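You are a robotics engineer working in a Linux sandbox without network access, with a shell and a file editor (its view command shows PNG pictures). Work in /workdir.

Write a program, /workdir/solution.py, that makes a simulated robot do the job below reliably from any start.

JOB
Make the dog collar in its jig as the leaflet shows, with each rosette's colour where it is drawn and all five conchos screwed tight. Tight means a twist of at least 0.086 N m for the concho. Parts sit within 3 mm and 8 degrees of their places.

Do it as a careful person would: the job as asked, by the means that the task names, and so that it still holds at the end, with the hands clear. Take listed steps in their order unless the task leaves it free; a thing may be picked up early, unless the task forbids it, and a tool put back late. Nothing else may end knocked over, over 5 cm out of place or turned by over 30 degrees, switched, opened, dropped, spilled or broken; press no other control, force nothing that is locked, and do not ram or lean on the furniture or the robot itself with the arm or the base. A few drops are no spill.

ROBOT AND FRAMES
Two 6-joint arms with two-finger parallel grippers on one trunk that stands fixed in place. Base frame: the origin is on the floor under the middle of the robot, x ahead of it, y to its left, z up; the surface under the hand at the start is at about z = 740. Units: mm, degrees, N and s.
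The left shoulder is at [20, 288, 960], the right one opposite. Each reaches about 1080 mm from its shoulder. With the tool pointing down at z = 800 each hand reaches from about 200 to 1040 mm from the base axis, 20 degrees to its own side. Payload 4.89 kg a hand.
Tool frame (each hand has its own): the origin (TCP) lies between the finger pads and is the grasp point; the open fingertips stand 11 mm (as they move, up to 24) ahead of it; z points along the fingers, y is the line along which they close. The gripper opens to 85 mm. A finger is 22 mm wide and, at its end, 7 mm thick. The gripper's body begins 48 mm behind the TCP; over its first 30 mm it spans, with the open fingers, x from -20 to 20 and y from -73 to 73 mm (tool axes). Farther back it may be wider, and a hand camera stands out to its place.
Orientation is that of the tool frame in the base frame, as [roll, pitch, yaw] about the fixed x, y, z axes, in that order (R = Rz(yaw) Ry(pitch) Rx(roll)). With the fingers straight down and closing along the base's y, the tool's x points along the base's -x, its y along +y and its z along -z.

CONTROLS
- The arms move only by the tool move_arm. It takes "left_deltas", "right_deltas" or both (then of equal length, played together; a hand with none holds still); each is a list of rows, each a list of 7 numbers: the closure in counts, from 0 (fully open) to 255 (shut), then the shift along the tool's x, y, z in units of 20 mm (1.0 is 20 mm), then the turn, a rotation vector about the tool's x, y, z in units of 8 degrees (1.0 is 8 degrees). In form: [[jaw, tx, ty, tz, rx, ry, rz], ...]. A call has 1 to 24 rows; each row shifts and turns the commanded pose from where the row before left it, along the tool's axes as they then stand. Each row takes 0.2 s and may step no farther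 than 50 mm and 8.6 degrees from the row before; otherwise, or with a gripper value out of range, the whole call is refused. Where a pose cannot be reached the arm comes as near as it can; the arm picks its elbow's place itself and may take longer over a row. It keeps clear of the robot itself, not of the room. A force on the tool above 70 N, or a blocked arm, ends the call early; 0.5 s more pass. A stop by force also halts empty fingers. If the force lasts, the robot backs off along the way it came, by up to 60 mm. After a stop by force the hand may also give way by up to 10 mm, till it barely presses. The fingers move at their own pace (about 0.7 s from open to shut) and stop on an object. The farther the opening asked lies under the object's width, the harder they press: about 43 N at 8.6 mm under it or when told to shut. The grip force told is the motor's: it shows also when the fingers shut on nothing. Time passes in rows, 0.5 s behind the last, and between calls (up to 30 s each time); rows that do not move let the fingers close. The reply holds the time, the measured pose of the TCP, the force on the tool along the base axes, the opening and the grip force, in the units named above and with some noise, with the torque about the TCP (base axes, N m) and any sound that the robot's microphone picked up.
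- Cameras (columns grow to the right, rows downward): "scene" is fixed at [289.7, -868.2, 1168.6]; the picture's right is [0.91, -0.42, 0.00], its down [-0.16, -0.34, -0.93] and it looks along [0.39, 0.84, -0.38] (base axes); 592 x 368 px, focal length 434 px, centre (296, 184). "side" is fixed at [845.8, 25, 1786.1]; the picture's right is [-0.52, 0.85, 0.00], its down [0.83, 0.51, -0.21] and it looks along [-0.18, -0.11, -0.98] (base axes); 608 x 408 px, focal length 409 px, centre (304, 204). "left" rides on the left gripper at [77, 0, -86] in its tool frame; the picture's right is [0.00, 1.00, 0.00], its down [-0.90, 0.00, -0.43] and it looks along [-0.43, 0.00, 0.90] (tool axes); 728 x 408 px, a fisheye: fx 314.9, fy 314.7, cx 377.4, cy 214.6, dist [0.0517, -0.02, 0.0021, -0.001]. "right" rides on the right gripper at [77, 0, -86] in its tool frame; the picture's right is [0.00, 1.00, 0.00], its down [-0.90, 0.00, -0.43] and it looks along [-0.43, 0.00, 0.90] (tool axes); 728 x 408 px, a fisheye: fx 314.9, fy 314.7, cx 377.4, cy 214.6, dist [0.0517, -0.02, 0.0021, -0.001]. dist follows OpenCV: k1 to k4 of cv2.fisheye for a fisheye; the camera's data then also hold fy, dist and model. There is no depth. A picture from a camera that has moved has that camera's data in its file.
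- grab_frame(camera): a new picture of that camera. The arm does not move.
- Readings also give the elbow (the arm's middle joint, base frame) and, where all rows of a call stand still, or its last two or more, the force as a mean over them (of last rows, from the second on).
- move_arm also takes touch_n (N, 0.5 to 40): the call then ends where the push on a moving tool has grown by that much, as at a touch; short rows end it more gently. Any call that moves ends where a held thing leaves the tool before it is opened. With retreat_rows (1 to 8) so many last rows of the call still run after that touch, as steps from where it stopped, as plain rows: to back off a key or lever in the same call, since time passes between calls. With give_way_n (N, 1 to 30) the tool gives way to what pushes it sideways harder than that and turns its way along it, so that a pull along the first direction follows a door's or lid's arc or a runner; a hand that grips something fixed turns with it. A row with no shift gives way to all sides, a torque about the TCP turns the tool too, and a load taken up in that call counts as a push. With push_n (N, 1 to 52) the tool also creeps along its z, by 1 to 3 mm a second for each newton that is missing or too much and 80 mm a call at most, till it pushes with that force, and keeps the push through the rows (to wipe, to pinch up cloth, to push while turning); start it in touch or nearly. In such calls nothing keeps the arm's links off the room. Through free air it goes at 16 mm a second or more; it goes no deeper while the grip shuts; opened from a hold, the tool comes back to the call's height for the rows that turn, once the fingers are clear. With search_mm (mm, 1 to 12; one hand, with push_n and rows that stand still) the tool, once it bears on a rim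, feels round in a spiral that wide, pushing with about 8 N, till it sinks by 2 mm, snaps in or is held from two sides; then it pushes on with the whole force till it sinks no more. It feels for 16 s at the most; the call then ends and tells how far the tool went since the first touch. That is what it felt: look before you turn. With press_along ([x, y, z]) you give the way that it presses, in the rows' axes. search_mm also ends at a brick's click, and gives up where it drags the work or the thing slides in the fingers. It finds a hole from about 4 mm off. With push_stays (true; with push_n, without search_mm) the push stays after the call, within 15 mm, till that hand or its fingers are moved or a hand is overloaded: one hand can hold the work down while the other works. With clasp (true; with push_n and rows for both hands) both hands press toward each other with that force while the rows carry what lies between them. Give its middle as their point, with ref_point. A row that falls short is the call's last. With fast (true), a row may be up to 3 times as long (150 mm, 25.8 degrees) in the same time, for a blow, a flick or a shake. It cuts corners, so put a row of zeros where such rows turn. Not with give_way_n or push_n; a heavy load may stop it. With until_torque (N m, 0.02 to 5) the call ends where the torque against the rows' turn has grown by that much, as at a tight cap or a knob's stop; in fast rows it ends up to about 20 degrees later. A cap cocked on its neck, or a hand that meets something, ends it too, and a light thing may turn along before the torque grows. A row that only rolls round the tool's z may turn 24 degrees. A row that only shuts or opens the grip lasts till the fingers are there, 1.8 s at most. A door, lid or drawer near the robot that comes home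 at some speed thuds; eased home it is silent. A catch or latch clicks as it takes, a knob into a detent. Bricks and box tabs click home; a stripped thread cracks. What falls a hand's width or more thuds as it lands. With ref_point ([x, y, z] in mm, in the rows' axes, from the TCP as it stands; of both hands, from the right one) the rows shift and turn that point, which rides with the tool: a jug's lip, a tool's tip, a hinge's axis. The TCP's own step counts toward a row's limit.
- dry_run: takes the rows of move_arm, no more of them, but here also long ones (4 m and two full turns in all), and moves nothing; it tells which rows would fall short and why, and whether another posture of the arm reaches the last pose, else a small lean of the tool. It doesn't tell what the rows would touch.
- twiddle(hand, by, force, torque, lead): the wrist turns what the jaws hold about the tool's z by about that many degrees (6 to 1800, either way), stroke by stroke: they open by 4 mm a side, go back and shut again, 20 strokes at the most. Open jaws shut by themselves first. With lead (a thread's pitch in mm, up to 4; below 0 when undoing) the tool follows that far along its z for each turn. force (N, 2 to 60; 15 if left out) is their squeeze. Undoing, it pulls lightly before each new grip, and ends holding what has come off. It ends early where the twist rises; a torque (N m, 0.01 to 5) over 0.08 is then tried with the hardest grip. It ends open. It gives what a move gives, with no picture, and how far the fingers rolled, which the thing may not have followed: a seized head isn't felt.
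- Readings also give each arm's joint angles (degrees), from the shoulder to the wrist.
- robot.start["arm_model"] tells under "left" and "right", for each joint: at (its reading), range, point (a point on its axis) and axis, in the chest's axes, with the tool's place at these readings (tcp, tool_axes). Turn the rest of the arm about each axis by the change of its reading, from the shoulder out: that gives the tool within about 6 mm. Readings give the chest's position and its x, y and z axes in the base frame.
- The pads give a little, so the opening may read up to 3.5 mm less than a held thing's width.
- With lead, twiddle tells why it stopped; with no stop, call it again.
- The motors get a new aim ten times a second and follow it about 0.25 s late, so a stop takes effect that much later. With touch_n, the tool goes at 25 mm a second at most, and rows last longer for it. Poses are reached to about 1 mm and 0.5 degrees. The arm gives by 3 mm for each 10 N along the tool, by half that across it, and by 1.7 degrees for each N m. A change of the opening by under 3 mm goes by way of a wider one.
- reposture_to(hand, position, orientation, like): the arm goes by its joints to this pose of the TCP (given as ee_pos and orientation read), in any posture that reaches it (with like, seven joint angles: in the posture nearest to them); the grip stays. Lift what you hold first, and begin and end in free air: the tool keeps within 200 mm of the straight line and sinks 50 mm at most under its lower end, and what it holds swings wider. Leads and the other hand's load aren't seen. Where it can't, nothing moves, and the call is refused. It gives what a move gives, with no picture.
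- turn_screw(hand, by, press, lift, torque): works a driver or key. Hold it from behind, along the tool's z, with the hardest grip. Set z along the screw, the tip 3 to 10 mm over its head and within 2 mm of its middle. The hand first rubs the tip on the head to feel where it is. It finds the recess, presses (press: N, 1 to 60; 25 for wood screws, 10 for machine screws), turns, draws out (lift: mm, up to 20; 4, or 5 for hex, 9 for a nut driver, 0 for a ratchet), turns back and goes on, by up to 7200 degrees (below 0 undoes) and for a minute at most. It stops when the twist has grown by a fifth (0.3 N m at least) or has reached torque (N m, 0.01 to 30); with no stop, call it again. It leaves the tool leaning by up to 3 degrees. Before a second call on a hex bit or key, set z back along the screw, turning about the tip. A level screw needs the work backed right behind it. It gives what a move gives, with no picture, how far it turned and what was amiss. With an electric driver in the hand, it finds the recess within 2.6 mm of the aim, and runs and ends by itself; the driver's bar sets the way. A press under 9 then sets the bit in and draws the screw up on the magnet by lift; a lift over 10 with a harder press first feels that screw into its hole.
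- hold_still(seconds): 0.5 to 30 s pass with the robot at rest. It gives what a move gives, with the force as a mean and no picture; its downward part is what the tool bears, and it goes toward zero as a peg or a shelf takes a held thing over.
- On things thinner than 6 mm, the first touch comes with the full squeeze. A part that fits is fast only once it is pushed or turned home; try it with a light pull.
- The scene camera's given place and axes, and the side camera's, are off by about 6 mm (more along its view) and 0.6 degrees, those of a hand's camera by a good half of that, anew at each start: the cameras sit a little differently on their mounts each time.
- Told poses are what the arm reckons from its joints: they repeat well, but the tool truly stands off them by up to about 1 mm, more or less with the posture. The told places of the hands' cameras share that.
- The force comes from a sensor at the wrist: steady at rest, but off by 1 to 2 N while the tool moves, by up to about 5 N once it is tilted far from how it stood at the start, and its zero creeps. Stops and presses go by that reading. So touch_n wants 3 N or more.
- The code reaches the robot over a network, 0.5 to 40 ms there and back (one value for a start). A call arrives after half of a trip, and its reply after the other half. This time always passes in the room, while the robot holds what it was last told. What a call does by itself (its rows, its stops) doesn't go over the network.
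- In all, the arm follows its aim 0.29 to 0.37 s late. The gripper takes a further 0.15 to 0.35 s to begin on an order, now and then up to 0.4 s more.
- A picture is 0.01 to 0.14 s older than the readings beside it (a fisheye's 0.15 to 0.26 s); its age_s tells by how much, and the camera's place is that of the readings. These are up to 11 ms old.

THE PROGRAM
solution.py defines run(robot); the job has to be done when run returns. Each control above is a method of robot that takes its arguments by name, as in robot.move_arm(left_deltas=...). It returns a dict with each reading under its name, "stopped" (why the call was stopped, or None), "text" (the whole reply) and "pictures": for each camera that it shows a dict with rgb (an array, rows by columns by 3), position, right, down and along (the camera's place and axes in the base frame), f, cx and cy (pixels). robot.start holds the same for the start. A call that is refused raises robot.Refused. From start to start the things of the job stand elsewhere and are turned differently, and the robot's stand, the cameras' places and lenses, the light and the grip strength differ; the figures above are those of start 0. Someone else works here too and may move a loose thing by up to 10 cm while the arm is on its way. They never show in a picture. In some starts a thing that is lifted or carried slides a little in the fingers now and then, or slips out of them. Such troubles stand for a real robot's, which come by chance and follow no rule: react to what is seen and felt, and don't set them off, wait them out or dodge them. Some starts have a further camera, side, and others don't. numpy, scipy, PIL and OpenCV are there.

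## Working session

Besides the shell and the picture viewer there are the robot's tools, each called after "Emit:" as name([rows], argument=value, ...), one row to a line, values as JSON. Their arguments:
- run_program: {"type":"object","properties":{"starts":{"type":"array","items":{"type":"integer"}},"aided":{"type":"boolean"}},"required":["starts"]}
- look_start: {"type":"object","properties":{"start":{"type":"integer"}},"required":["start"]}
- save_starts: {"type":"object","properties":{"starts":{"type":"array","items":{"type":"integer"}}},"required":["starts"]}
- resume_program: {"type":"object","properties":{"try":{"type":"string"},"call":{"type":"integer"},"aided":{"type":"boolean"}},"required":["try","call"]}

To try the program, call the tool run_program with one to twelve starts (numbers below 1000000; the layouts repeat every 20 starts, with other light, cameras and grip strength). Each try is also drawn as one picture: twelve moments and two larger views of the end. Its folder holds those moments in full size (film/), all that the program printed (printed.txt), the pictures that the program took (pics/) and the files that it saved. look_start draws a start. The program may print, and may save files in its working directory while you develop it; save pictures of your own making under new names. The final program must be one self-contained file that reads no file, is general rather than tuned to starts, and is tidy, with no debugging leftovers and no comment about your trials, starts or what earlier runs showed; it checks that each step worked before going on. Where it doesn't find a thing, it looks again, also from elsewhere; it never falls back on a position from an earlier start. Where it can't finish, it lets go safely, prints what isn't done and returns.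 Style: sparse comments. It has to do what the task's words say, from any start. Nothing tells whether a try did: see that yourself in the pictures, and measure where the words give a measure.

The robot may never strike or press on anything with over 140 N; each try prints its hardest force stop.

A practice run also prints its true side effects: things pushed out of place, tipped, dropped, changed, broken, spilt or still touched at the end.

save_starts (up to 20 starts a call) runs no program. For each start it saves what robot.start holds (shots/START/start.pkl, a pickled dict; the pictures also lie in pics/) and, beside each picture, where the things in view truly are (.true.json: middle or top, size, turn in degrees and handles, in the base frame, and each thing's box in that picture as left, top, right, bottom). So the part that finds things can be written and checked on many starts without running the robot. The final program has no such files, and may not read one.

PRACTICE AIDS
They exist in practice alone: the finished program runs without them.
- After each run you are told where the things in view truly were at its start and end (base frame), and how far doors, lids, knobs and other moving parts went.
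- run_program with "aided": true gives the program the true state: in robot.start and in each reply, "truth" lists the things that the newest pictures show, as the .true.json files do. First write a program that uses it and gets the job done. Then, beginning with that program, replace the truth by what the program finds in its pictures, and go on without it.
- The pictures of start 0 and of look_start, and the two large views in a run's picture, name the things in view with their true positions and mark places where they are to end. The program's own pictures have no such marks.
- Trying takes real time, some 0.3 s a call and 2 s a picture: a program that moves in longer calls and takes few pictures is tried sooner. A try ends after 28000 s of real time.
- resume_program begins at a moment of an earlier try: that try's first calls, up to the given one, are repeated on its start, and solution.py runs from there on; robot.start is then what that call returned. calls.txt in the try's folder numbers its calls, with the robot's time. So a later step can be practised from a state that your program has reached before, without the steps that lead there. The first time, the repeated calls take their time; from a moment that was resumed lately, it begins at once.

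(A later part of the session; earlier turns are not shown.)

Emit:
run_program(starts=[1,3,4,6,7,8,11,12,13,15,16,18], aided=true)

```text
start 1: the program ran to its end; ended at 687 s after 576 calls; force stops 0; side effects: none; picture: runs/012_start1/film.png
truly, at the start (base frame, mm): face strap middle [670.0, 105.0, 764.0], turned -90.0 degrees; inlay strip middle [730.0, 105.0, 763.0], turned -90.0 degrees; large rosette middle [700.0, 435.0, 763.0], turned -90.0 degrees; large rosette middle [625.0, -155.0, 763.0], turned -90.0 degrees; large rosette middle [555.0, 435.0, 763.0], turned -90.0 degrees; large rosette middle [625.0, -225.0, 763.0], turned -90.0 degrees; large rosette middle [625.0, 365.0, 763.0], turned -90.0 degrees; small rosette middle [555.0, -155.0, 762.0], turned -90.0 degrees; small rosette middle [555.0, 365.0, 762.0], turned -90.0 degrees; small rosette middle [700.0, -225.0, 762.0], turned -90.0 degrees; small rosette middle [625.0, 435.0, 762.0], turned -90.0 degrees; small rosette middle [555.0, -225.0, 762.0], turned -90.0 degrees; concho middle [496.0, 121.0, 745.0], turned 102.0 degrees; concho middle [797.0, 294.0, 745.0], turned 69.0 degrees; concho middle [473.0, 221.0, 745.0], turned -103.0 degrees; concho middle [494.0, -29.0, 745.0], turned -71.0 degrees
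truly, at the end (base frame, mm): face strap middle [585.0, 106.0, 770.0], turned -90.0 degrees; inlay strip middle [584.0, 106.0, 772.0], turned -90.0 degrees; large rosette middle [585.0, 106.0, 775.0], turned -90.0 degrees; large rosette middle [585.0, 51.0, 775.0], turned -92.0 degrees; large rosette middle [585.0, -5.0, 775.0], turned -90.0 degrees; large rosette middle [585.0, 162.0, 775.0], turned -90.0 degrees; large rosette middle [585.0, 218.0, 775.0], turned -91.0 degrees; small rosette middle [585.0, -5.0, 778.0], turned -87.0 degrees; small rosette middle [585.0, 162.0, 778.0], turned -90.0 degrees; small rosette middle [585.0, 51.0, 778.0], turned -76.0 degrees; small rosette middle [585.0, 107.0, 778.0], turned -90.0 degrees; small rosette middle [585.0, 218.0, 778.0], turned -91.0 degrees; concho middle [585.0, 218.0, 785.0], turned 92.0 degrees; concho middle [585.0, 162.0, 787.0], turned -27.0 degrees; concho middle [585.0, 106.0, 785.0], turned -120.0 degrees; concho middle [585.0, -6.0, 785.0], turned -84.0 degrees
, [585.0, 218.0, 778.0], -91.0, 0), ('conch', [585.0, 218.0, 785.0], 92.0, 0)]
concho 1 [ 0.59  0.04 25.03]
   side concho (array([ 0.5,  1.3, 20.5]), 68.0, 1) 20.3 23.3 477 []
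   hover concho (array([ 0.5,  1. , 20.8]), 68.0, 0) 20.3 22.9 480 []
  down False -5.669322476778802 [ 0.4 -0.6  1.1]
   set concho (array([ 0.4,  1. , 20.5]), 68.0, 0) 29.5 0.0 484 []
  turned 0 -34.199999999999996 ['stopped in row 3 (left hand): the torque grew by the amount asked; the commanded pose is now the measured one'] [150.0, -190.0]
  torque 0.01 [np.float64(-0.01), np.float64(0.01), np.float64(0.04), np.float64(0.02), np.float64(0.02), np.float64(0.03), np.float64(0.02), np.float64(0.02), np.float64(0.06), np.float64(0.03), np.float64(0.03), np.float64(0.02)] 22.7
  placed [('large', [585.0, 162.0, 775.0], -90.0, 0), ('small', [584.0, 162.0, 778.0], -90.0, 0), ('conch', [585.0, 162.0, 787.0], -26.0, 0)]
concho 0 [-0.39  0.39 24.93]
   side concho (array([-0. ,  1.8, 20.2]), -103.0, 0) 21.2 22.8 526 []
   hover concho (array([-0.3,  1.4, 19.6]), -104.0, 0) 21.2 22.6 529 []
  down False -5.969322476778871 [0.1 0.3 1. ]
   set concho (array([-0.4,  1.4, 20.2]), -104.0, 0) 30.4 0.1 533 []
  turned 910 -32.00034906549595 ['stopped in row 9 (left hand): the torque grew by the amount asked; the commanded pose is now the measured one'] [160.0, -190.0]
  torque 0.03 [np.float64(0.08), np.float64(0.1), np.float64(0.1), np.float64(0.06), np.float64(0.03), np.float64(-0.03), np.float64(0.1), np.float64(0.15), np.float64(0.2), np.float64(0.23)] 22.6
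  placed [('face ', [585.0, 106.0, 770.0], -90.0, 0), ('inlay', [584.0, 106.0, 772.0], -90.0, 0), ('large', [585.0, 107.0, 775.0], -90.0, 0), ('small', [585.0, 107.0, 778.0], -90.0, 0), ('conch', [585.0, 107.0, 785.0], -120.0, 0)]
conchos right [(array([-176., -134.,  745.]), 0)]
concho -2 [-0.   -0.17 25.76]
   side concho (array([ 0.3,  0.9, 20.8]), -69.0, 1) 20.3 22.8 627 []
   hover concho (array([ 0.8,  1. , 21.3]), -68.0, 1) 20.3 23.0 636 []
  down False -5.136098084977789 [ 0.6 -0.3  0.3]
   set concho (array([ 0.1,  1.2, 21.1]), -68.0, 0) 29.5 0.1 640 []
  turned 910 -40.6 ['stopped in row 9 (right hand): the torque grew by the amount asked; the commanded pose is now the measured one'] [100.0, -240.0]
  torque -0.02 [np.float64(0.11), np.float64(0.14), np.float64(0.21), np.float64(0.23)] 23.1
  placed [('large', [585.0, -5.0, 775.0], -90.0, 0), ('small', [585.0, -5.0, 778.0], -87.0, 0), ('conch', [585.0, -6.0, 785.0], -84.0, 0)]

start 3: the program ran to its end; ended at 703 s after 556 calls; force stops 0; side effects: none; picture: runs/012_start3/film.png
truly, at the start (base frame, mm): face strap middle [670.0, 105.0, 764.0], turned -90.0 degrees; inlay strip middle [730.0, 105.0, 763.0], turned -90.0 degrees; large rosette middle [700.0, 435.0, 763.0], turned -90.0 degrees; large rosette middle [625.0, -155.0, 763.0], turned -90.0 degrees; large rosette middle [555.0, 435.0, 763.0], turned -90.0 degrees; large rosette middle [625.0, -225.0, 763.0], turned -90.0 degrees; large rosette middle [625.0, 365.0, 763.0], turned -90.0 degrees; small rosette middle [555.0, -155.0, 762.0], turned -90.0 degrees; small rosette middle [555.0, 365.0, 762.0], turned -90.0 degrees; small rosette middle [700.0, -225.0, 762.0], turned -90.0 degrees; small rosette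 middle [625.0, 435.0, 762.0], turned -90.0 degrees; small rosette middle [555.0, -225.0, 762.0], turned -90.0 degrees; concho middle [486.0, 271.0, 745.0], turned -110.0 degrees; concho middle [494.0, 384.0, 745.0], turned 24.0 degrees; concho middle [791.0, 298.0, 745.0], turned -122.0 degrees; concho middle [830.0, -189.0, 745.0], turned 179.0 degrees
truly, at the end (base frame, mm): face strap middle [583.0, 106.0, 770.0], turned -90.0 degrees; inlay strip middle [583.0, 106.0, 772.0], turned -90.0 degrees; large rosette middle [584.0, 105.0, 775.0], turned -91.0 degrees; large rosette middle [584.0, 50.0, 775.0], turned -91.0 degrees; large rosette middle [584.0, -7.0, 775.0], turned -90.0 degrees; large rosette middle [584.0, 162.0, 775.0], turned -90.0 degrees; large rosette middle [584.0, 218.0, 775.0], turned -91.0 degrees; small rosette middle [584.0, -7.0, 778.0], turned -90.0 degrees; small rosette middle [584.0, 162.0, 778.0], turned -90.0 degrees; small rosette middle [584.0, 50.0, 778.0], turned -91.0 degrees; small rosette middle [584.0, 106.0, 778.0], turned -93.0 degrees; small rosette middle [584.0, 218.0, 778.0], turned -91.0 degrees; concho middle [584.0, 217.0, 785.0], turned -124.0 degrees; concho middle [584.0, 161.0, 785.0], turned 6.0 degrees; concho middle [584.0, 105.0, 785.0], turned -136.0 degrees; concho middle [584.0, -7.0, 785.0], turned 155.0 degrees
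ncho 1 [-0.04 -0.12 25.32]
   side concho (array([ 0.5, -0.5, 20.4]), 24.0, 0) 20.4 30.1 465 []
   hover concho (array([-0.1, -0.9, 20.9]), 24.0, 0) 20.4 29.6 469 []
  down False -5.4758876108004415 [-0.2 -0.5  0.1]
   set concho (array([ 0.7, -1.3, 20.7]), 24.0, 0) 29.5 0.1 473 []
  turned 910 -39.29965093290907 ['stopped in row 9 (left hand): the torque grew by the amount asked; the commanded pose is now the measured one'] [140.0, -200.0]
  torque -0.02 [np.float64(0.14), np.float64(0.13), np.float64(0.16), np.float64(0.2)] 29.6
  placed [('large', [584.0, 161.0, 775.0], -90.0, 0), ('small', [584.0, 161.0, 778.0], -90.0, 0), ('conch', [584.0, 160.0, 785.0], 6.0, 0)]
concho 0 [ 0.39  0.02 25.62]
   side concho (array([ 0.5, -0.2, 20.7]), -121.0, 0) 21.1 29.3 539 []
   hover concho (array([ 0.1, -1. , 21.2]), -121.0, 0) 21.1 29.6 546 []
  down False -4.9758876108004415 [-0.8 -1.2 -0.7]
   set concho (array([ 1. , -0.9, 21.2]), -121.0, 0) 30.0 0.0 551 []
  turned 910 -51.500349067090944 ['stopped in row 10 (left hand): the torque grew by the amount asked; the commanded pose is now the measured one'] [140.0, -200.0]
  torque -0.02 [np.float64(0.09), np.float64(0.14), np.float64(0.2), np.float64(0.18)] 30.0
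  placed [('face ', [584.0, 105.0, 770.0], -90.0, 0), ('inlay', [584.0, 105.0, 772.0], -90.0, 0), ('large', [585.0, 104.0, 775.0], -91.0, 0), ('small', [585.0, 105.0, 778.0], -93.0, 0), ('conch', [584.0, 104.0, 785.0], -136.0, 0)]
conchos right [(array([ 160., -294.,  745.]), 0)]
concho -2 [-0.04 -1.16 25.13]
   side concho (array([-0.4, -0.3, 20.8]), 179.0, 1) 22.0 30.2 636 []
   hover concho (array([-0.1,  0.1, 20.1]), 178.0, 1) 22.0 30.0 639 []
  down False -2.968145437043404 [0.2 0.7 0.5]
  search [-1.24 -1.99 -5.87] ['the right tool went since the first touch: [-1.1, -2.0, -2.7]', 'stopped in row 3 (right hand): it sank and bears again, or is held from two sides; the commanded pose is now the measured one']
   set concho (array([-0.4, -0.1, 20.3]), 178.0, 0) 30.0 0.0 652 []
  turned 910 -69.30104720499436 ['stopped in row 10 (right hand): the torque grew by the amount asked; the commanded pose is now the measured one'] [80.0, -270.0]
  torque -0.01 [np.float64(0.13), np.float64(0.13), np.float64(0.08), np.float64(0.05), np.float64(-0.03), np.float64(0.16), np.float64(0.15), np.float64(0.22), np.float64(0.25)] 30.0
  placed [('large', [584.0, -7.0, 775.0], -90.0, 0), ('small', [584.0, -7.0, 778.0], -90.0, 0), ('conch', [584.0, -7.0, 785.0], 155.0, 0)]

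start 4: the program ran to its end; ended at 656 s after 523 calls; force stops 0; side effects: none; picture: runs/012_start4/film.png
truly, at the start (base frame, mm): face strap middle [620.0, 55.0, 764.0], turned -90.0 degrees; inlay strip middle [680.0, 55.0, 763.0], turned -90.0 degrees; large rosette middle [650.0, 385.0, 763.0], turned -90.0 degrees; large rosette middle [575.0, -205.0, 763.0], turned -90.0 degrees; large rosette middle [505.0, 385.0, 763.0], turned -90.0 degrees; large rosette middle [575.0, -275.0, 763.0], turned -90.0 degrees; large rosette middle [575.0, 315.0, 763.0], turned -90.0 degrees; small rosette middle [505.0, -205.0, 762.0], turned -90.0 degrees; small rosette middle [505.0, 315.0, 762.0], turned -90.0 degrees; small rosette middle [650.0, -275.0, 762.0], turned -90.0 degrees; small rosette middle [575.0, 385.0, 762.0], turned -90.0 degrees; small rosette middle [505.0, -275.0, 762.0], turned -90.0 degrees; concho middle [410.0, 189.0, 745.0], turned -51.0 degrees; concho middle [739.0, 358.0, 745.0], turned -117.0 degrees; concho middle [683.0, 432.0, 751.0], turned -11.0 degrees; concho middle [626.0, -210.0, 757.0], turned -161.0 degrees
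truly, at the end (base frame, mm): face strap middle [534.0, 55.0, 770.0], turned -90.0 degrees; inlay strip middle [534.0, 55.0, 772.0], turned -90.0 degrees; large rosette middle [535.0, 55.0, 775.0], turned -88.0 degrees; large rosette middle [535.0, -1.0, 775.0], turned -89.0 degrees; large rosette middle [535.0, -57.0, 775.0], turned -89.0 degrees; large rosette middle [535.0, 111.0, 775.0], turned -89.0 degrees; large rosette middle [534.0, 167.0, 775.0], turned -89.0 degrees; small rosette middle [535.0, -57.0, 778.0], turned -90.0 degrees; small rosette middle [535.0, 111.0, 778.0], turned -89.0 degrees; small rosette middle [535.0, -1.0, 778.0], turned -89.0 degrees; small rosette middle [534.0, 55.0, 778.0], turned -88.0 degrees; small rosette middle [534.0, 167.0, 778.0], turned -88.0 degrees; concho middle [535.0, 167.0, 785.0], turned -61.0 degrees; concho middle [535.0, 111.0, 785.0], turned 169.0 degrees; concho middle [683.0, 432.0, 751.0], turned -14.0 degrees; concho middle [534.0, -57.0, 785.0], turned -175.0 degrees
21.2]), -52.0, 0) 21.6 25.6 404 []
   hover concho (array([ 1.1,  0.3, 21.2]), -52.0, 0) 21.6 26.3 407 []
  down False -5.1333126376232485 [0.3 0.2 1.2]
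   set concho (array([ 0.1,  0.2, 21.1]), -52.0, 0) 29.6 0.1 412 []
  turned 910 -22.600000000000005 ['stopped in row 9 (left hand): the torque grew by the amount asked; the commanded pose is now the measured one'] [160.0, -180.0]
  torque -0.02 [np.float64(0.07), np.float64(0.05), np.float64(-0.03), np.float64(0.12), np.float64(0.15), np.float64(0.18), np.float64(0.2)] 25.4
  placed [('large', [534.0, 168.0, 775.0], -89.0, 0), ('small', [534.0, 168.0, 778.0], -88.0, 0), ('conch', [535.0, 168.0, 785.0], -61.0, 0)]
concho 1 [ 0.48  0.44 25.47]
   side concho (array([-0.4,  1.1, 21.3]), -114.0, 0) 20.3 26.0 481 []
   hover concho (array([-0.2,  0.7, 19.7]), -113.0, 0) 20.3 25.8 484 []
  down False -4.233312637623158 [-0.4 -0.5  0.8]
   set concho (array([-0.6, -0.2, 20. ]), -114.0, 14) 29.6 0.1 488 []
  turned 910 -56.599999999999994 ['stopped in row 9 (left hand): the torque grew by the amount asked; the commanded pose is now the measured one'] [130.0, -210.0]
  torque 0.0 [np.float64(-0.03), np.float64(0.08), np.float64(0.1), np.float64(0.14), np.float64(0.16), np.float64(0.16)] 26.1
  placed [('large', [534.0, 112.0, 775.0], -89.0, 0), ('small', [534.0, 112.0, 778.0], -89.0, 0), ('conch', [534.0, 113.0, 785.0], 169.0, 0)]
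conchos right [(array([   6., -265.,  757.]), 0)]
concho -2 [ 0.55 -0.06 25.34]
   side concho (array([ 0.8,  0.6, 20.6]), -159.0, 0) 20.3 25.6 590 []
   hover concho (array([ 0.6,  0.7, 20.7]), -159.0, 0) 20.3 25.6 593 []
  down False -2.856477344658515 [-1.  0.  0.]
  search [-1.14  0.25 -5.16] ['the right tool went since the first touch: [-1.6, -0.1, -1.9]', 'stopped in row 3 (right hand): it sank and bears again, or is held from two sides; the commanded pose is now the measured one']
   set concho (array([ 0.6,  0.9, 21. ]), -159.0, 0) 29.6 0.1 603 []
  turned 910 -27.19685843605896 ['stopped in row 9 (right hand): the torque grew by the amount asked; the commanded pose is now the measured one'] [120.0, -220.0]
  torque -0.01 [np.float64(0.05), np.float64(0.09), np.float64(0.05), np.float64(0.11), np.float64(0.15), np.float64(0.14), np.float64(0.1), np.float64(0.08), np.float64(0.03), np.float64(-0.04), np.float64(0.1), np.float64(0.19)] 25.5
  placed [('large', [535.0, -57.0, 775.0], -89.0, 0), ('small', [535.0, -57.0, 778.0], -90.0, 0), ('conch', [534.0, -57.0, 785.0], -175.0, 0)]

start 6: the program ran to its end; ended at 689 s after 576 calls; force stops 0; side effects: none; picture: runs/012_start6/film.png
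truly, at the start (base frame, mm): face strap middle [570.0, -45.0, 764.0], turned -90.0 degrees; inlay strip middle [630.0, -45.0, 763.0], turned -90.0 degrees; large rosette middle [600.0, 285.0, 763.0], turned -90.0 degrees; large rosette middle [525.0, -305.0, 763.0], turned -90.0 degrees; large rosette middle [455.0, 285.0, 763.0], turned -90.0 degrees; large rosette middle [525.0, -375.0, 763.0], turned -90.0 degrees; large rosette middle [525.0, 215.0, 763.0], turned -90.0 degrees; small rosette middle [455.0, -305.0, 762.0], turned -90.0 degrees; small rosette middle [455.0, 215.0, 762.0], turned -90.0 degrees; small rosette middle [600.0, -375.0, 762.0], turned -90.0 degrees; small rosette middle [525.0, 285.0, 762.0], turned -90.0 degrees; small rosette middle [455.0, -375.0, 762.0], turned -90.0 degrees; concho middle [396.0, 87.0, 745.0], turned -76.0 degrees; concho middle [388.0, -77.0, 745.0], turned 54.0 degrees; concho middle [645.0, 201.0, 757.0], turned -41.0 degrees; concho middle [567.0, -254.0, 757.0], turned 166.0 degrees
truly, at the end (base frame, mm): face strap middle [486.0, -45.0, 770.0], turned -90.0 degrees; inlay strip middle [486.0, -45.0, 772.0], turned -90.0 degrees; large rosette middle [486.0, -44.0, 775.0], turned -117.0 degrees; large rosette middle [486.0, -101.0, 775.0], turned -89.0 degrees; large rosette middle [485.0, -158.0, 775.0], turned -90.0 degrees; large rosette middle [485.0, 10.0, 775.0], turned -90.0 degrees; large rosette middle [486.0, 67.0, 775.0], turned -90.0 degrees; small rosette middle [485.0, -157.0, 778.0], turned -90.0 degrees; small rosette middle [485.0, 10.0, 778.0], turned -90.0 degrees; small rosette middle [486.0, -101.0, 778.0], turned -89.0 degrees; small rosette middle [486.0, -45.0, 778.0],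 turned -90.0 degrees; small rosette middle [486.0, 67.0, 778.0], turned -90.0 degrees; concho middle [486.0, 67.0, 785.0], turned -81.0 degrees; concho middle [485.0, -157.0, 787.0], turned -21.0 degrees; concho middle [485.0, 11.0, 785.0], turned -56.0 degrees; concho middle [485.0, -101.0, 785.0], turned 144.0 degrees
 np.float64(0.18), np.float64(0.24)] 43.1
  placed [('large', [486.0, 68.0, 775.0], -90.0, 0), ('small', [486.0, 68.0, 778.0], -90.0, 0), ('conch', [485.0, 68.0, 785.0], -81.0, 0)]
concho 1 [-0.28  0.41 25.32]
   side concho (array([-0.6, -0. , 20.9]), -40.0, 0) 22.1 42.6 477 []
   hover concho (array([-0.3,  0.4, 20.7]), -40.0, 0) 22.1 42.6 483 []
  down False -5.281475865831453 [-0.6  0.6  0.5]
   set concho (array([-0.3,  0.4, 20.9]), -40.0, 0) 30.3 0.0 487 []
  turned 910 -57.199825466986205 ['stopped in row 10 (left hand): the torque grew by the amount asked; the commanded pose is now the measured one'] [140.0, -200.0]
  torque -0.02 [np.float64(-0.08), np.float64(0.1), np.float64(0.14), np.float64(0.14), np.float64(0.22), np.float64(0.26)] 42.5
  placed [('large', [485.0, 10.0, 775.0], -90.0, 0), ('small', [485.0, 10.0, 778.0], -90.0, 0), ('conch', [485.0, 11.0, 785.0], -56.0, 0)]
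conchos right [(array([-182.,  -32.,  745.]), 0), (array([  -3., -209.,  757.]), 0)]
concho -2 [ 0.52 -0.13 25.06]
   side concho (array([ 0.6,  0.4, 20.5]), 54.0, 0) 21.8 42.7 571 []
   hover concho (array([ 0.7, -0.4, 20.5]), 54.0, 0) 21.8 43.3 576 []
  down False -5.747634311704587 [ 0.4 -0.8  0.7]
   set concho (array([ 0.7, -0.1, 20.6]), 54.0, 0) 30.3 0.2 580 []
  turned 0 -15.300000000000022 ['stopped in row 3 (right hand): the torque grew by the amount asked; the commanded pose is now the measured one'] [140.0, -200.0]
  torque 0.0 [np.float64(0.01), np.float64(0.01), np.float64(-0.01), np.float64(0.01), np.float64(0.0), np.float64(0.02), np.float64(-0.01), np.float64(0.01), np.float64(0.02), np.float64(0.0), np.float64(0.01), np.float64(0.0)] 42.5
  placed [('large', [485.0, -156.0, 775.0], -90.0, 0), ('small', [485.0, -157.0, 778.0], -90.0, 0), ('conch', [485.0, -157.0, 787.0], -21.0, 0)]
concho -1 [ 0.39  0.93 24.85]
   side concho (array([-0.4,  0.4, 20.3]), 158.0, 0) 20.4 43.0 623 []
   hover concho (array([ 0.3,  0.2, 20.2]), 158.0, 0) 20.4 42.9 636 []
  down False -4.34763431170461 [-0.2 -1.3 -1.8]
   set concho (array([ 0.5, -0.3, 22.9]), 158.0, 0) 30.3 0.0 640 []
  turned 910 -33.2 ['stopped in row 8 (right hand): the torque grew by the amount asked; the commanded pose is now the measured one'] [120.0, -230.0]
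  torque 0.0 [np.float64(0.07), np.float64(0.1), np.float64(0.1), np.float64(0.18), np.float64(0.22)] 42.8
  placed [('large', [486.0, -101.0, 775.0], -89.0, 0), ('small', [486.0, -101.0, 778.0], -89.0, 0), ('conch', [485.0, -101.0, 785.0], 144.0, 0)]

start 7: the program ran to its end; ended at 687 s after 571 calls; force stops 0; side effects: none; picture: runs/012_start7/film.png
truly, at the start (base frame, mm): face strap middle [520.0, 155.0, 764.0], turned -90.0 degrees; inlay strip middle [580.0, 155.0, 763.0], turned -90.0 degrees; large rosette middle [550.0, 485.0, 763.0], turned -90.0 degrees; large rosette middle [475.0, -105.0, 763.0], turned -90.0 degrees; large rosette middle [405.0, 485.0, 763.0], turned -90.0 degrees; large rosette middle [475.0, -175.0, 763.0], turned -90.0 degrees; large rosette middle [475.0, 415.0, 763.0], turned -90.0 degrees; small rosette middle [405.0, -105.0, 762.0], turned -90.0 degrees; small rosette middle [405.0, 415.0, 762.0], turned -90.0 degrees; small rosette middle [550.0, -175.0, 762.0], turned -90.0 degrees; small rosette middle [475.0, 485.0, 762.0], turned -90.0 degrees; small rosette middle [405.0, -175.0, 762.0], turned -90.0 degrees; concho middle [667.0, 401.0, 745.0], turned 167.0 degrees; concho middle [605.0, 404.0, 757.0], turned 156.0 degrees; concho middle [481.0, 363.0, 757.0], turned -19.0 degrees; concho middle [388.0, 177.0, 757.0], turned 114.0 degrees
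truly, at the end (base frame, mm): face strap middle [435.0, 157.0, 770.0], turned -90.0 degrees; inlay strip middle [435.0, 157.0, 772.0], turned -90.0 degrees; large rosette middle [435.0, 157.0, 775.0], turned -90.0 degrees; large rosette middle [435.0, 100.0, 775.0], turned -90.0 degrees; large rosette middle [435.0, 44.0, 775.0], turned -107.0 degrees; large rosette middle [436.0, 213.0, 775.0], turned -90.0 degrees; large rosette middle [435.0, 269.0, 775.0], turned -90.0 degrees; small rosette middle [436.0, 44.0, 778.0], turned -90.0 degrees; small rosette middle [435.0, 213.0, 778.0], turned -108.0 degrees; small rosette middle [435.0, 100.0, 778.0], turned -90.0 degrees; small rosette middle [435.0, 156.0, 778.0], turned -90.0 degrees; small rosette middle [435.0, 268.0, 778.0], turned -92.0 degrees; concho middle [435.0, 268.0, 785.0], turned 140.0 degrees; concho middle [435.0, 212.0, 785.0], turned 141.0 degrees; concho middle [435.0, 156.0, 785.0], turned -39.0 degrees; concho middle [435.0, 100.0, 785.0], turned 93.0 degrees
.float64(0.18), np.float64(0.16)] 26.0
  placed [('large', [435.0, 269.0, 775.0], -90.0, 0), ('small', [435.0, 268.0, 778.0], -92.0, 0), ('conch', [435.0, 269.0, 785.0], 140.0, 0)]
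concho 1 [-0.07 -0.13 25.4 ]
   side concho (array([-0.4,  1.5, 20.6]), 157.0, 0) 20.3 25.9 453 []
   hover concho (array([-0.1,  2. , 20.6]), 157.0, 1) 20.3 26.0 458 []
  down False -5.3983206160078225 [ 0.  -0.3 -0.1]
   set concho (array([-0.2,  2. , 20.8]), 157.0, 0) 29.7 0.0 463 []
  turned 910 -37.50000000000002 ['stopped in row 9 (left hand): the torque grew by the amount asked; the commanded pose is now the measured one'] [150.0, -200.0]
  torque 0.01 [np.float64(0.09), np.float64(0.11), np.float64(0.14), np.float64(0.16), np.float64(0.19)] 25.7
  placed [('large', [436.0, 214.0, 775.0], -90.0, 0), ('small', [435.0, 214.0, 778.0], -108.0, 0), ('conch', [435.0, 213.0, 785.0], 141.0, 0)]
concho 0 [ 0.51 -0.22 25.2 ]
   side concho (array([ 1.1,  1.9, 20.5]), -21.0, 0) 20.3 25.8 530 []
   hover concho (array([ 0.8,  1.9, 20.8]), -21.0, 0) 20.3 25.8 533 []
  down False -5.498320616007845 [-0.7  0.1  0.8]
   set concho (array([ 0.7,  2.1, 20.7]), -21.0, 0) 29.7 0.1 537 []
  turned 910 -43.19999999999999 ['stopped in row 9 (left hand): the torque grew by the amount asked; the commanded pose is now the measured one'] [150.0, -200.0]
  torque -0.02 [np.float64(0.08), np.float64(0.12), np.float64(0.13), np.float64(0.15), np.float64(0.15), np.float64(0.11), np.float64(0.08), np.float64(0.0), np.float64(-0.01), np.float64(0.09), np.float64(0.18), np.float64(0.21)] 25.2
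  placed [('face ', [435.0, 157.0, 770.0], -90.0, 0), ('inlay', [435.0, 157.0, 772.0], -90.0, 0), ('large', [435.0, 157.0, 775.0], -90.0, 0), ('small', [435.0, 156.0, 778.0], -90.0, 0), ('conch', [435.0, 156.0, 785.0], -39.0, 0)]
concho -1 [ 0.21 -0.02 25.2 ]
   side concho (array([-0.4,  1.8, 20.3]), 113.0, 0) 20.3 26.1 610 []
   hover concho (array([ 0. ,  1.8, 21. ]), 113.0, 0) 20.3 25.6 619 []
  down False -5.498320616007845 [-0.6 -0.5  0.6]
   set concho (array([ 0.4,  2.1, 20.7]), 113.0, 0) 29.7 0.1 623 []
  turned 910 -45.599999999999994 ['stopped in row 10 (left hand): the torque grew by the amount asked; the commanded pose is now the measured one'] [150.0, -190.0]
  torque 0.0 [np.float64(0.12), np.float64(0.13), np.float64(0.16), np.float64(0.2)] 26.4
  placed [('large', [435.0, 100.0, 775.0], -90.0, 0), ('small', [435.0, 100.0, 778.0], -90.0, 0), ('conch', [435.0, 100.0, 785.0], 93.0, 0)]
conchos right []

start 8: the program ran to its end; ended at 680 s after 551 calls; force stops 0; side effects: none; picture: runs/012_start8/film.png
truly, at the start (base frame, mm): face strap middle [620.0, 155.0, 764.0], turned -90.0 degrees; inlay strip middle [680.0, 155.0, 763.0], turned -90.0 degrees; large rosette middle [650.0, 485.0, 763.0], turned -90.0 degrees; large rosette middle [575.0, -105.0, 763.0], turned -90.0 degrees; large rosette middle [505.0, 485.0, 763.0], turned -90.0 degrees; large rosette middle [575.0, -175.0, 763.0], turned -90.0 degrees; large rosette middle [575.0, 415.0, 763.0], turned -90.0 degrees; small rosette middle [505.0, -105.0, 762.0], turned -90.0 degrees; small rosette middle [505.0, 415.0, 762.0], turned -90.0 degrees; small rosette middle [650.0, -175.0, 762.0], turned -90.0 degrees; small rosette middle [575.0, 485.0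, 762.0], turned -90.0 degrees; small rosette middle [505.0, -175.0, 762.0], turned -90.0 degrees; concho middle [569.0, 542.0, 745.0], turned -171.0 degrees; concho middle [428.0, 192.0, 745.0], turned 14.0 degrees; concho middle [707.0, 490.0, 757.0], turned 32.0 degrees; concho middle [620.0, -94.0, 757.0], turned 86.0 degrees
truly, at the end (base frame, mm): face strap middle [535.0, 154.0, 770.0], turned -90.0 degrees; inlay strip middle [535.0, 155.0, 772.0], turned -90.0 degrees; large rosette middle [536.0, 155.0, 775.0], turned -90.0 degrees; large rosette middle [535.0, 99.0, 775.0], turned -91.0 degrees; large rosette middle [535.0, 43.0, 775.0], turned -90.0 degrees; large rosette middle [535.0, 211.0, 775.0], turned -90.0 degrees; large rosette middle [536.0, 266.0, 775.0], turned -91.0 degrees; small rosette middle [535.0, 43.0, 778.0], turned -90.0 degrees; small rosette middle [535.0, 211.0, 778.0], turned -90.0 degrees; small rosette middle [535.0, 99.0, 778.0], turned -93.0 degrees; small rosette middle [536.0, 155.0, 778.0], turned -90.0 degrees; small rosette middle [536.0, 267.0, 778.0], turned -90.0 degrees; concho middle [569.0, 542.0, 745.0], turned -171.0 degrees; concho middle [536.0, 267.0, 785.0], turned 10.0 degrees; concho middle [535.0, 211.0, 785.0], turned -106.0 degrees; concho middle [535.0, 43.0, 785.0], turned 71.0 degrees
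 21.0, 0) 20.4 20.1 439 []
  down False -5.268136244328275 [0.3 0.2 1. ]
   set concho (array([-0.5, -0.1, 21. ]), 21.0, 0) 29.6 0.1 444 []
  turned 910 12.397905532589888 ['stopped in row 6 (left hand): the torque grew by the amount asked; the commanded pose is now the measured one'] [190.0, -160.0]
  torque 0.01 [np.float64(0.09), np.float64(0.12), np.float64(0.16), np.float64(0.12), np.float64(0.08), np.float64(0.06), np.float64(0.02), np.float64(-0.02), np.float64(0.11), np.float64(0.16), np.float64(0.18)] 20.1
  placed [('large', [536.0, 267.0, 775.0], -91.0, 0), ('small', [536.0, 268.0, 778.0], -90.0, 0), ('conch', [535.0, 268.0, 785.0], 10.0, 0)]
concho 1 [ 0.55  0.42 25.13]
   side concho (array([ 0.1, -0.1, 20.7]), 31.0, 0) 21.2 20.4 521 []
   hover concho (array([ 0.4, -0.4, 20.3]), 31.0, 0) 21.2 20.2 525 []
  down False -2.868136244328298 [0.3 0.  0.8]
  search [ 0.89  2.16 -6.07] ['the left tool went since the first touch: [0.8, 2.2, -3.2]', 'stopped in row 3 (left hand): it sank and bears again, or is held from two sides; the commanded pose is now the measured one']
   set concho (array([ 0.2,  0.2, 20.1]), 23.0, 0) 30.0 0.2 536 []
  turned 650 20.999650934504047 ['stopped in row 6 (left hand): the torque grew by the amount asked; the commanded pose is now the measured one'] [200.0, -140.0]
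  torque 0.03 [np.float64(0.0), np.float64(0.0), np.float64(-0.02), np.float64(0.01), np.float64(0.0), np.float64(0.0), np.float64(-0.01), np.float64(0.0), np.float64(0.01), np.float64(0.0), np.float64(-0.03), np.float64(0.0)] 19.8
  placed [('large', [536.0, 212.0, 775.0], -90.0, 0), ('small', [536.0, 211.0, 778.0], -90.0, 0), ('conch', [536.0, 211.0, 785.0], -106.0, 0)]
conchos right [(array([   0., -249.,  757.]), 0)]
concho -2 [-0.49 -0.15 25.67]
   side concho (array([-0.3, -0.8, 21. ]), 87.0, 0) 22.0 19.5 620 []
   hover concho (array([-0.2, -0.1, 21.9]), 86.0, 0) 22.0 20.2 623 []
  down False -4.9245991304957215 [-0.2 -0.2  0.5]
   set concho (array([-0.3, -0.1, 21.3]), 86.0, 0) 30.0 0.0 627 []
  turned 910 -24.200000000000006 ['stopped in row 8 (right hand): the torque grew by the amount asked; the commanded pose is now the measured one'] [110.0, -230.0]
  torque 0.0 [np.float64(0.04), np.float64(0.1), np.float64(0.11), np.float64(0.12), np.float64(0.12), np.float64(0.13), np.float64(0.18), np.float64(0.25)] 20.0
  placed [('large', [535.0, 43.0, 775.0], -90.0, 0), ('small', [535.0, 43.0, 778.0], -90.0, 0), ('conch', [535.0, 43.0, 785.0], 71.0, 0)]

start 11: the program ran to its end; ended at 815 s after 606 calls; force stops 0; side effects: none; picture: runs/012_start11/film.png
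truly, at the start (base frame, mm): face strap middle [620.0, 55.0, 764.0], turned -90.0 degrees; inlay strip middle [680.0, 55.0, 763.0], turned -90.0 degrees; large rosette middle [650.0, 385.0, 763.0], turned -90.0 degrees; large rosette middle [575.0, -205.0, 763.0], turned -90.0 degrees; large rosette middle [505.0, 385.0, 763.0], turned -90.0 degrees; large rosette middle [575.0, -275.0, 763.0], turned -90.0 degrees; large rosette middle [575.0, 315.0, 763.0], turned -90.0 degrees; small rosette middle [505.0, -205.0, 762.0], turned -90.0 degrees; small rosette middle [505.0, 315.0, 762.0], turned -90.0 degrees; small rosette middle [650.0, -275.0, 762.0], turned -90.0 degrees; small rosette middle [575.0, 385.0, 762.0], turned -90.0 degrees; small rosette middle [505.0, -275.0, 762.0], turned -90.0 degrees; concho middle [433.0, 393.0, 745.0], turned 158.0 degrees; concho middle [428.0, 349.0, 745.0], turned -95.0 degrees; concho middle [670.0, 307.0, 757.0], turned -77.0 degrees; concho middle [458.0, -363.0, 745.0], turned 15.0 degrees
truly, at the end (base frame, mm): face strap middle [534.0, 55.0, 770.0], turned -90.0 degrees; inlay strip middle [534.0, 55.0, 772.0], turned -90.0 degrees; large rosette middle [534.0, 55.0, 775.0], turned -90.0 degrees; large rosette middle [534.0, -2.0, 775.0], turned -89.0 degrees; large rosette middle [533.0, -57.0, 775.0], turned -89.0 degrees; large rosette middle [533.0, 111.0, 775.0], turned -91.0 degrees; large rosette middle [534.0, 167.0, 775.0], turned -93.0 degrees; small rosette middle [533.0, -57.0, 778.0], turned -89.0 degrees; small rosette middle [533.0, 111.0, 778.0], turned -91.0 degrees; small rosette middle [534.0, -2.0, 778.0], turned -89.0 degrees; small rosette middle [534.0, 55.0, 778.0], turned -90.0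 degrees; small rosette middle [534.0, 167.0, 778.0], turned -93.0 degrees; concho middle [534.0, 167.0, 785.0], turned 141.0 degrees; concho middle [534.0, 111.0, 785.0], turned -110.0 degrees; concho middle [534.0, 55.0, 785.0], turned -89.0 degrees; concho middle [534.0, -57.0, 785.0], turned 0.0 degrees
([-1.2,  0.2, 20.9]), -95.0, 0) 29.9 0.0 559 []
  turned 910 -41.49965093450404 ['stopped in row 10 (left hand): the torque grew by the amount asked; the commanded pose is now the measured one'] [150.0, -190.0]
  torque -0.02 [np.float64(0.06), np.float64(0.05), np.float64(0.07), np.float64(0.08), np.float64(0.13), np.float64(0.15), np.float64(0.19), np.float64(0.23)] 29.7
  placed [('large', [534.0, 111.0, 775.0], -91.0, 0), ('small', [534.0, 111.0, 778.0], -91.0, 0), ('conch', [534.0, 111.0, 785.0], -110.0, 0)]
concho 0 [-0.3   0.27 25.72]
   side concho (array([-1.1,  0.9, 21.4]), -76.0, 0) 21.3 29.8 633 []
   hover concho (array([-1.3,  0.5, 21.3]), -76.0, 0) 21.3 29.7 638 []
  down False -2.7819249312118473 [-1.5  0.6 -0.8]
  search [-2.3  -0.5  -5.08] ['the left tool went since the first touch: [-2.3, -0.6, -1.9]', 'stopped in row 3 (left hand): it sank and bears again, or is held from two sides; the commanded pose is now the measured one']
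   set concho (array([ 0. ,  0.6, 21.1]), -72.0, 0) 29.6 0.0 649 []
  turned 910 -21.597382015427744 ['stopped in row 8 (left hand): the torque grew by the amount asked; the commanded pose is now the measured one'] [180.0, -160.0]
  torque -0.04 [np.float64(0.06), np.float64(0.1), np.float64(0.13), np.float64(0.15), np.float64(0.18), np.float64(0.19)] 29.7
  placed [('face ', [534.0, 56.0, 770.0], -90.0, 0), ('inlay', [534.0, 56.0, 772.0], -90.0, 0), ('large', [534.0, 57.0, 775.0], -90.0, 0), ('small', [534.0, 57.0, 778.0], -90.0, 0), ('conch', [534.0, 56.0, 785.0], -89.0, 0)]
conchos right [(array([-162., -418.,  745.]), 0)]
concho -2 [-0.12 -0.37 25.36]
   side concho (array([-0.1, -0.1, 21.1]), 16.0, 1) 21.3 29.5 741 []
   hover concho (array([ 0.1, -0.2, 20.6]), 16.0, 1) 21.3 29.6 754 []
  down False -2.839761123170206 [-1.   0.8  0.7]
  search [-0.09  0.6  -5.54] ['the right tool went since the first touch: [-0.5, 0.7, -2.8]', 'stopped in row 3 (right hand): it sank and bears again, or is held from two sides; the commanded pose is now the measured one']
   set concho (array([ 0.5,  0.1, 20.7]), 18.0, 0) 29.6 0.0 766 []
  turned 910 -49.30104723530045 ['stopped in row 10 (right hand): the torque grew by the amount asked; the commanded pose is now the measured one'] [100.0, -240.0]
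  torque -0.01 [np.float64(0.12), np.float64(0.14), np.float64(0.19), np.float64(0.24)] 30.3
  placed [('large', [533.0, -57.0, 775.0], -89.0, 0), ('small', [533.0, -57.0, 778.0], -89.0, 0), ('conch', [534.0, -57.0, 785.0], 0.0, 0)]

start 12: the program ran to its end; ended at 738 s after 573 calls; force stops 0; side effects: none; picture: runs/012_start12/film.png
truly, at the start (base frame, mm): face strap middle [570.0, 155.0, 764.0], turned -90.0 degrees; inlay strip middle [630.0, 155.0, 763.0], turned -90.0 degrees; large rosette middle [600.0, 485.0, 763.0], turned -90.0 degrees; large rosette middle [525.0, -105.0, 763.0], turned -90.0 degrees; large rosette middle [455.0, 485.0, 763.0], turned -90.0 degrees; large rosette middle [525.0, -175.0, 763.0], turned -90.0 degrees; large rosette middle [525.0, 415.0, 763.0], turned -90.0 degrees; small rosette middle [455.0, -105.0, 762.0], turned -90.0 degrees; small rosette middle [455.0, 415.0, 762.0], turned -90.0 degrees; small rosette middle [600.0, -175.0, 762.0], turned -90.0 degrees; small rosette middle [525.0, 485.0, 762.0], turned -90.0 degrees; small rosette middle [455.0, -175.0, 762.0], turned -90.0 degrees; concho middle [689.0, 241.0, 745.0], turned -28.0 degrees; concho middle [690.0, 419.0, 745.0], turned -33.0 degrees; concho middle [430.0, 108.0, 757.0], turned -88.0 degrees; concho middle [693.0, -42.0, 745.0], turned 103.0 degrees
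truly, at the end (base frame, mm): face strap middle [485.0, 154.0, 770.0], turned -90.0 degrees; inlay strip middle [485.0, 154.0, 772.0], turned -90.0 degrees; large rosette middle [485.0, 155.0, 775.0], turned -89.0 degrees; large rosette middle [485.0, 99.0, 775.0], turned -89.0 degrees; large rosette middle [484.0, 42.0, 775.0], turned -89.0 degrees; large rosette middle [485.0, 210.0, 775.0], turned -89.0 degrees; large rosette middle [485.0, 266.0, 775.0], turned -89.0 degrees; small rosette middle [484.0, 42.0, 778.0], turned -89.0 degrees; small rosette middle [485.0, 210.0, 778.0], turned -86.0 degrees; small rosette middle [485.0, 98.0, 778.0], turned -86.0 degrees; small rosette middle [485.0, 154.0, 778.0], turned -88.0 degrees; small rosette middle [485.0, 266.0, 778.0], turned -89.0 degrees; concho middle [485.0, 266.0, 785.0], turned -31.0 degrees; concho middle [485.0, 210.0, 785.0], turned -159.0 degrees; concho middle [485.0, 42.0, 785.0], turned -104.0 degrees; concho middle [485.0, 98.0, 785.0], turned 85.0 degrees
.2, -1.7, 21.2]), -33.0, 0) 21.6 23.9 493 []
   hover concho (array([ 0.1, -1.7, 21.3]), -33.0, 0) 21.6 23.7 502 []
  down False -4.910185320165283 [ 0.8 -0.2  0.3]
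   set concho (array([ 0.1, -1.8, 21.3]), -32.0, 0) 30.4 0.1 506 []
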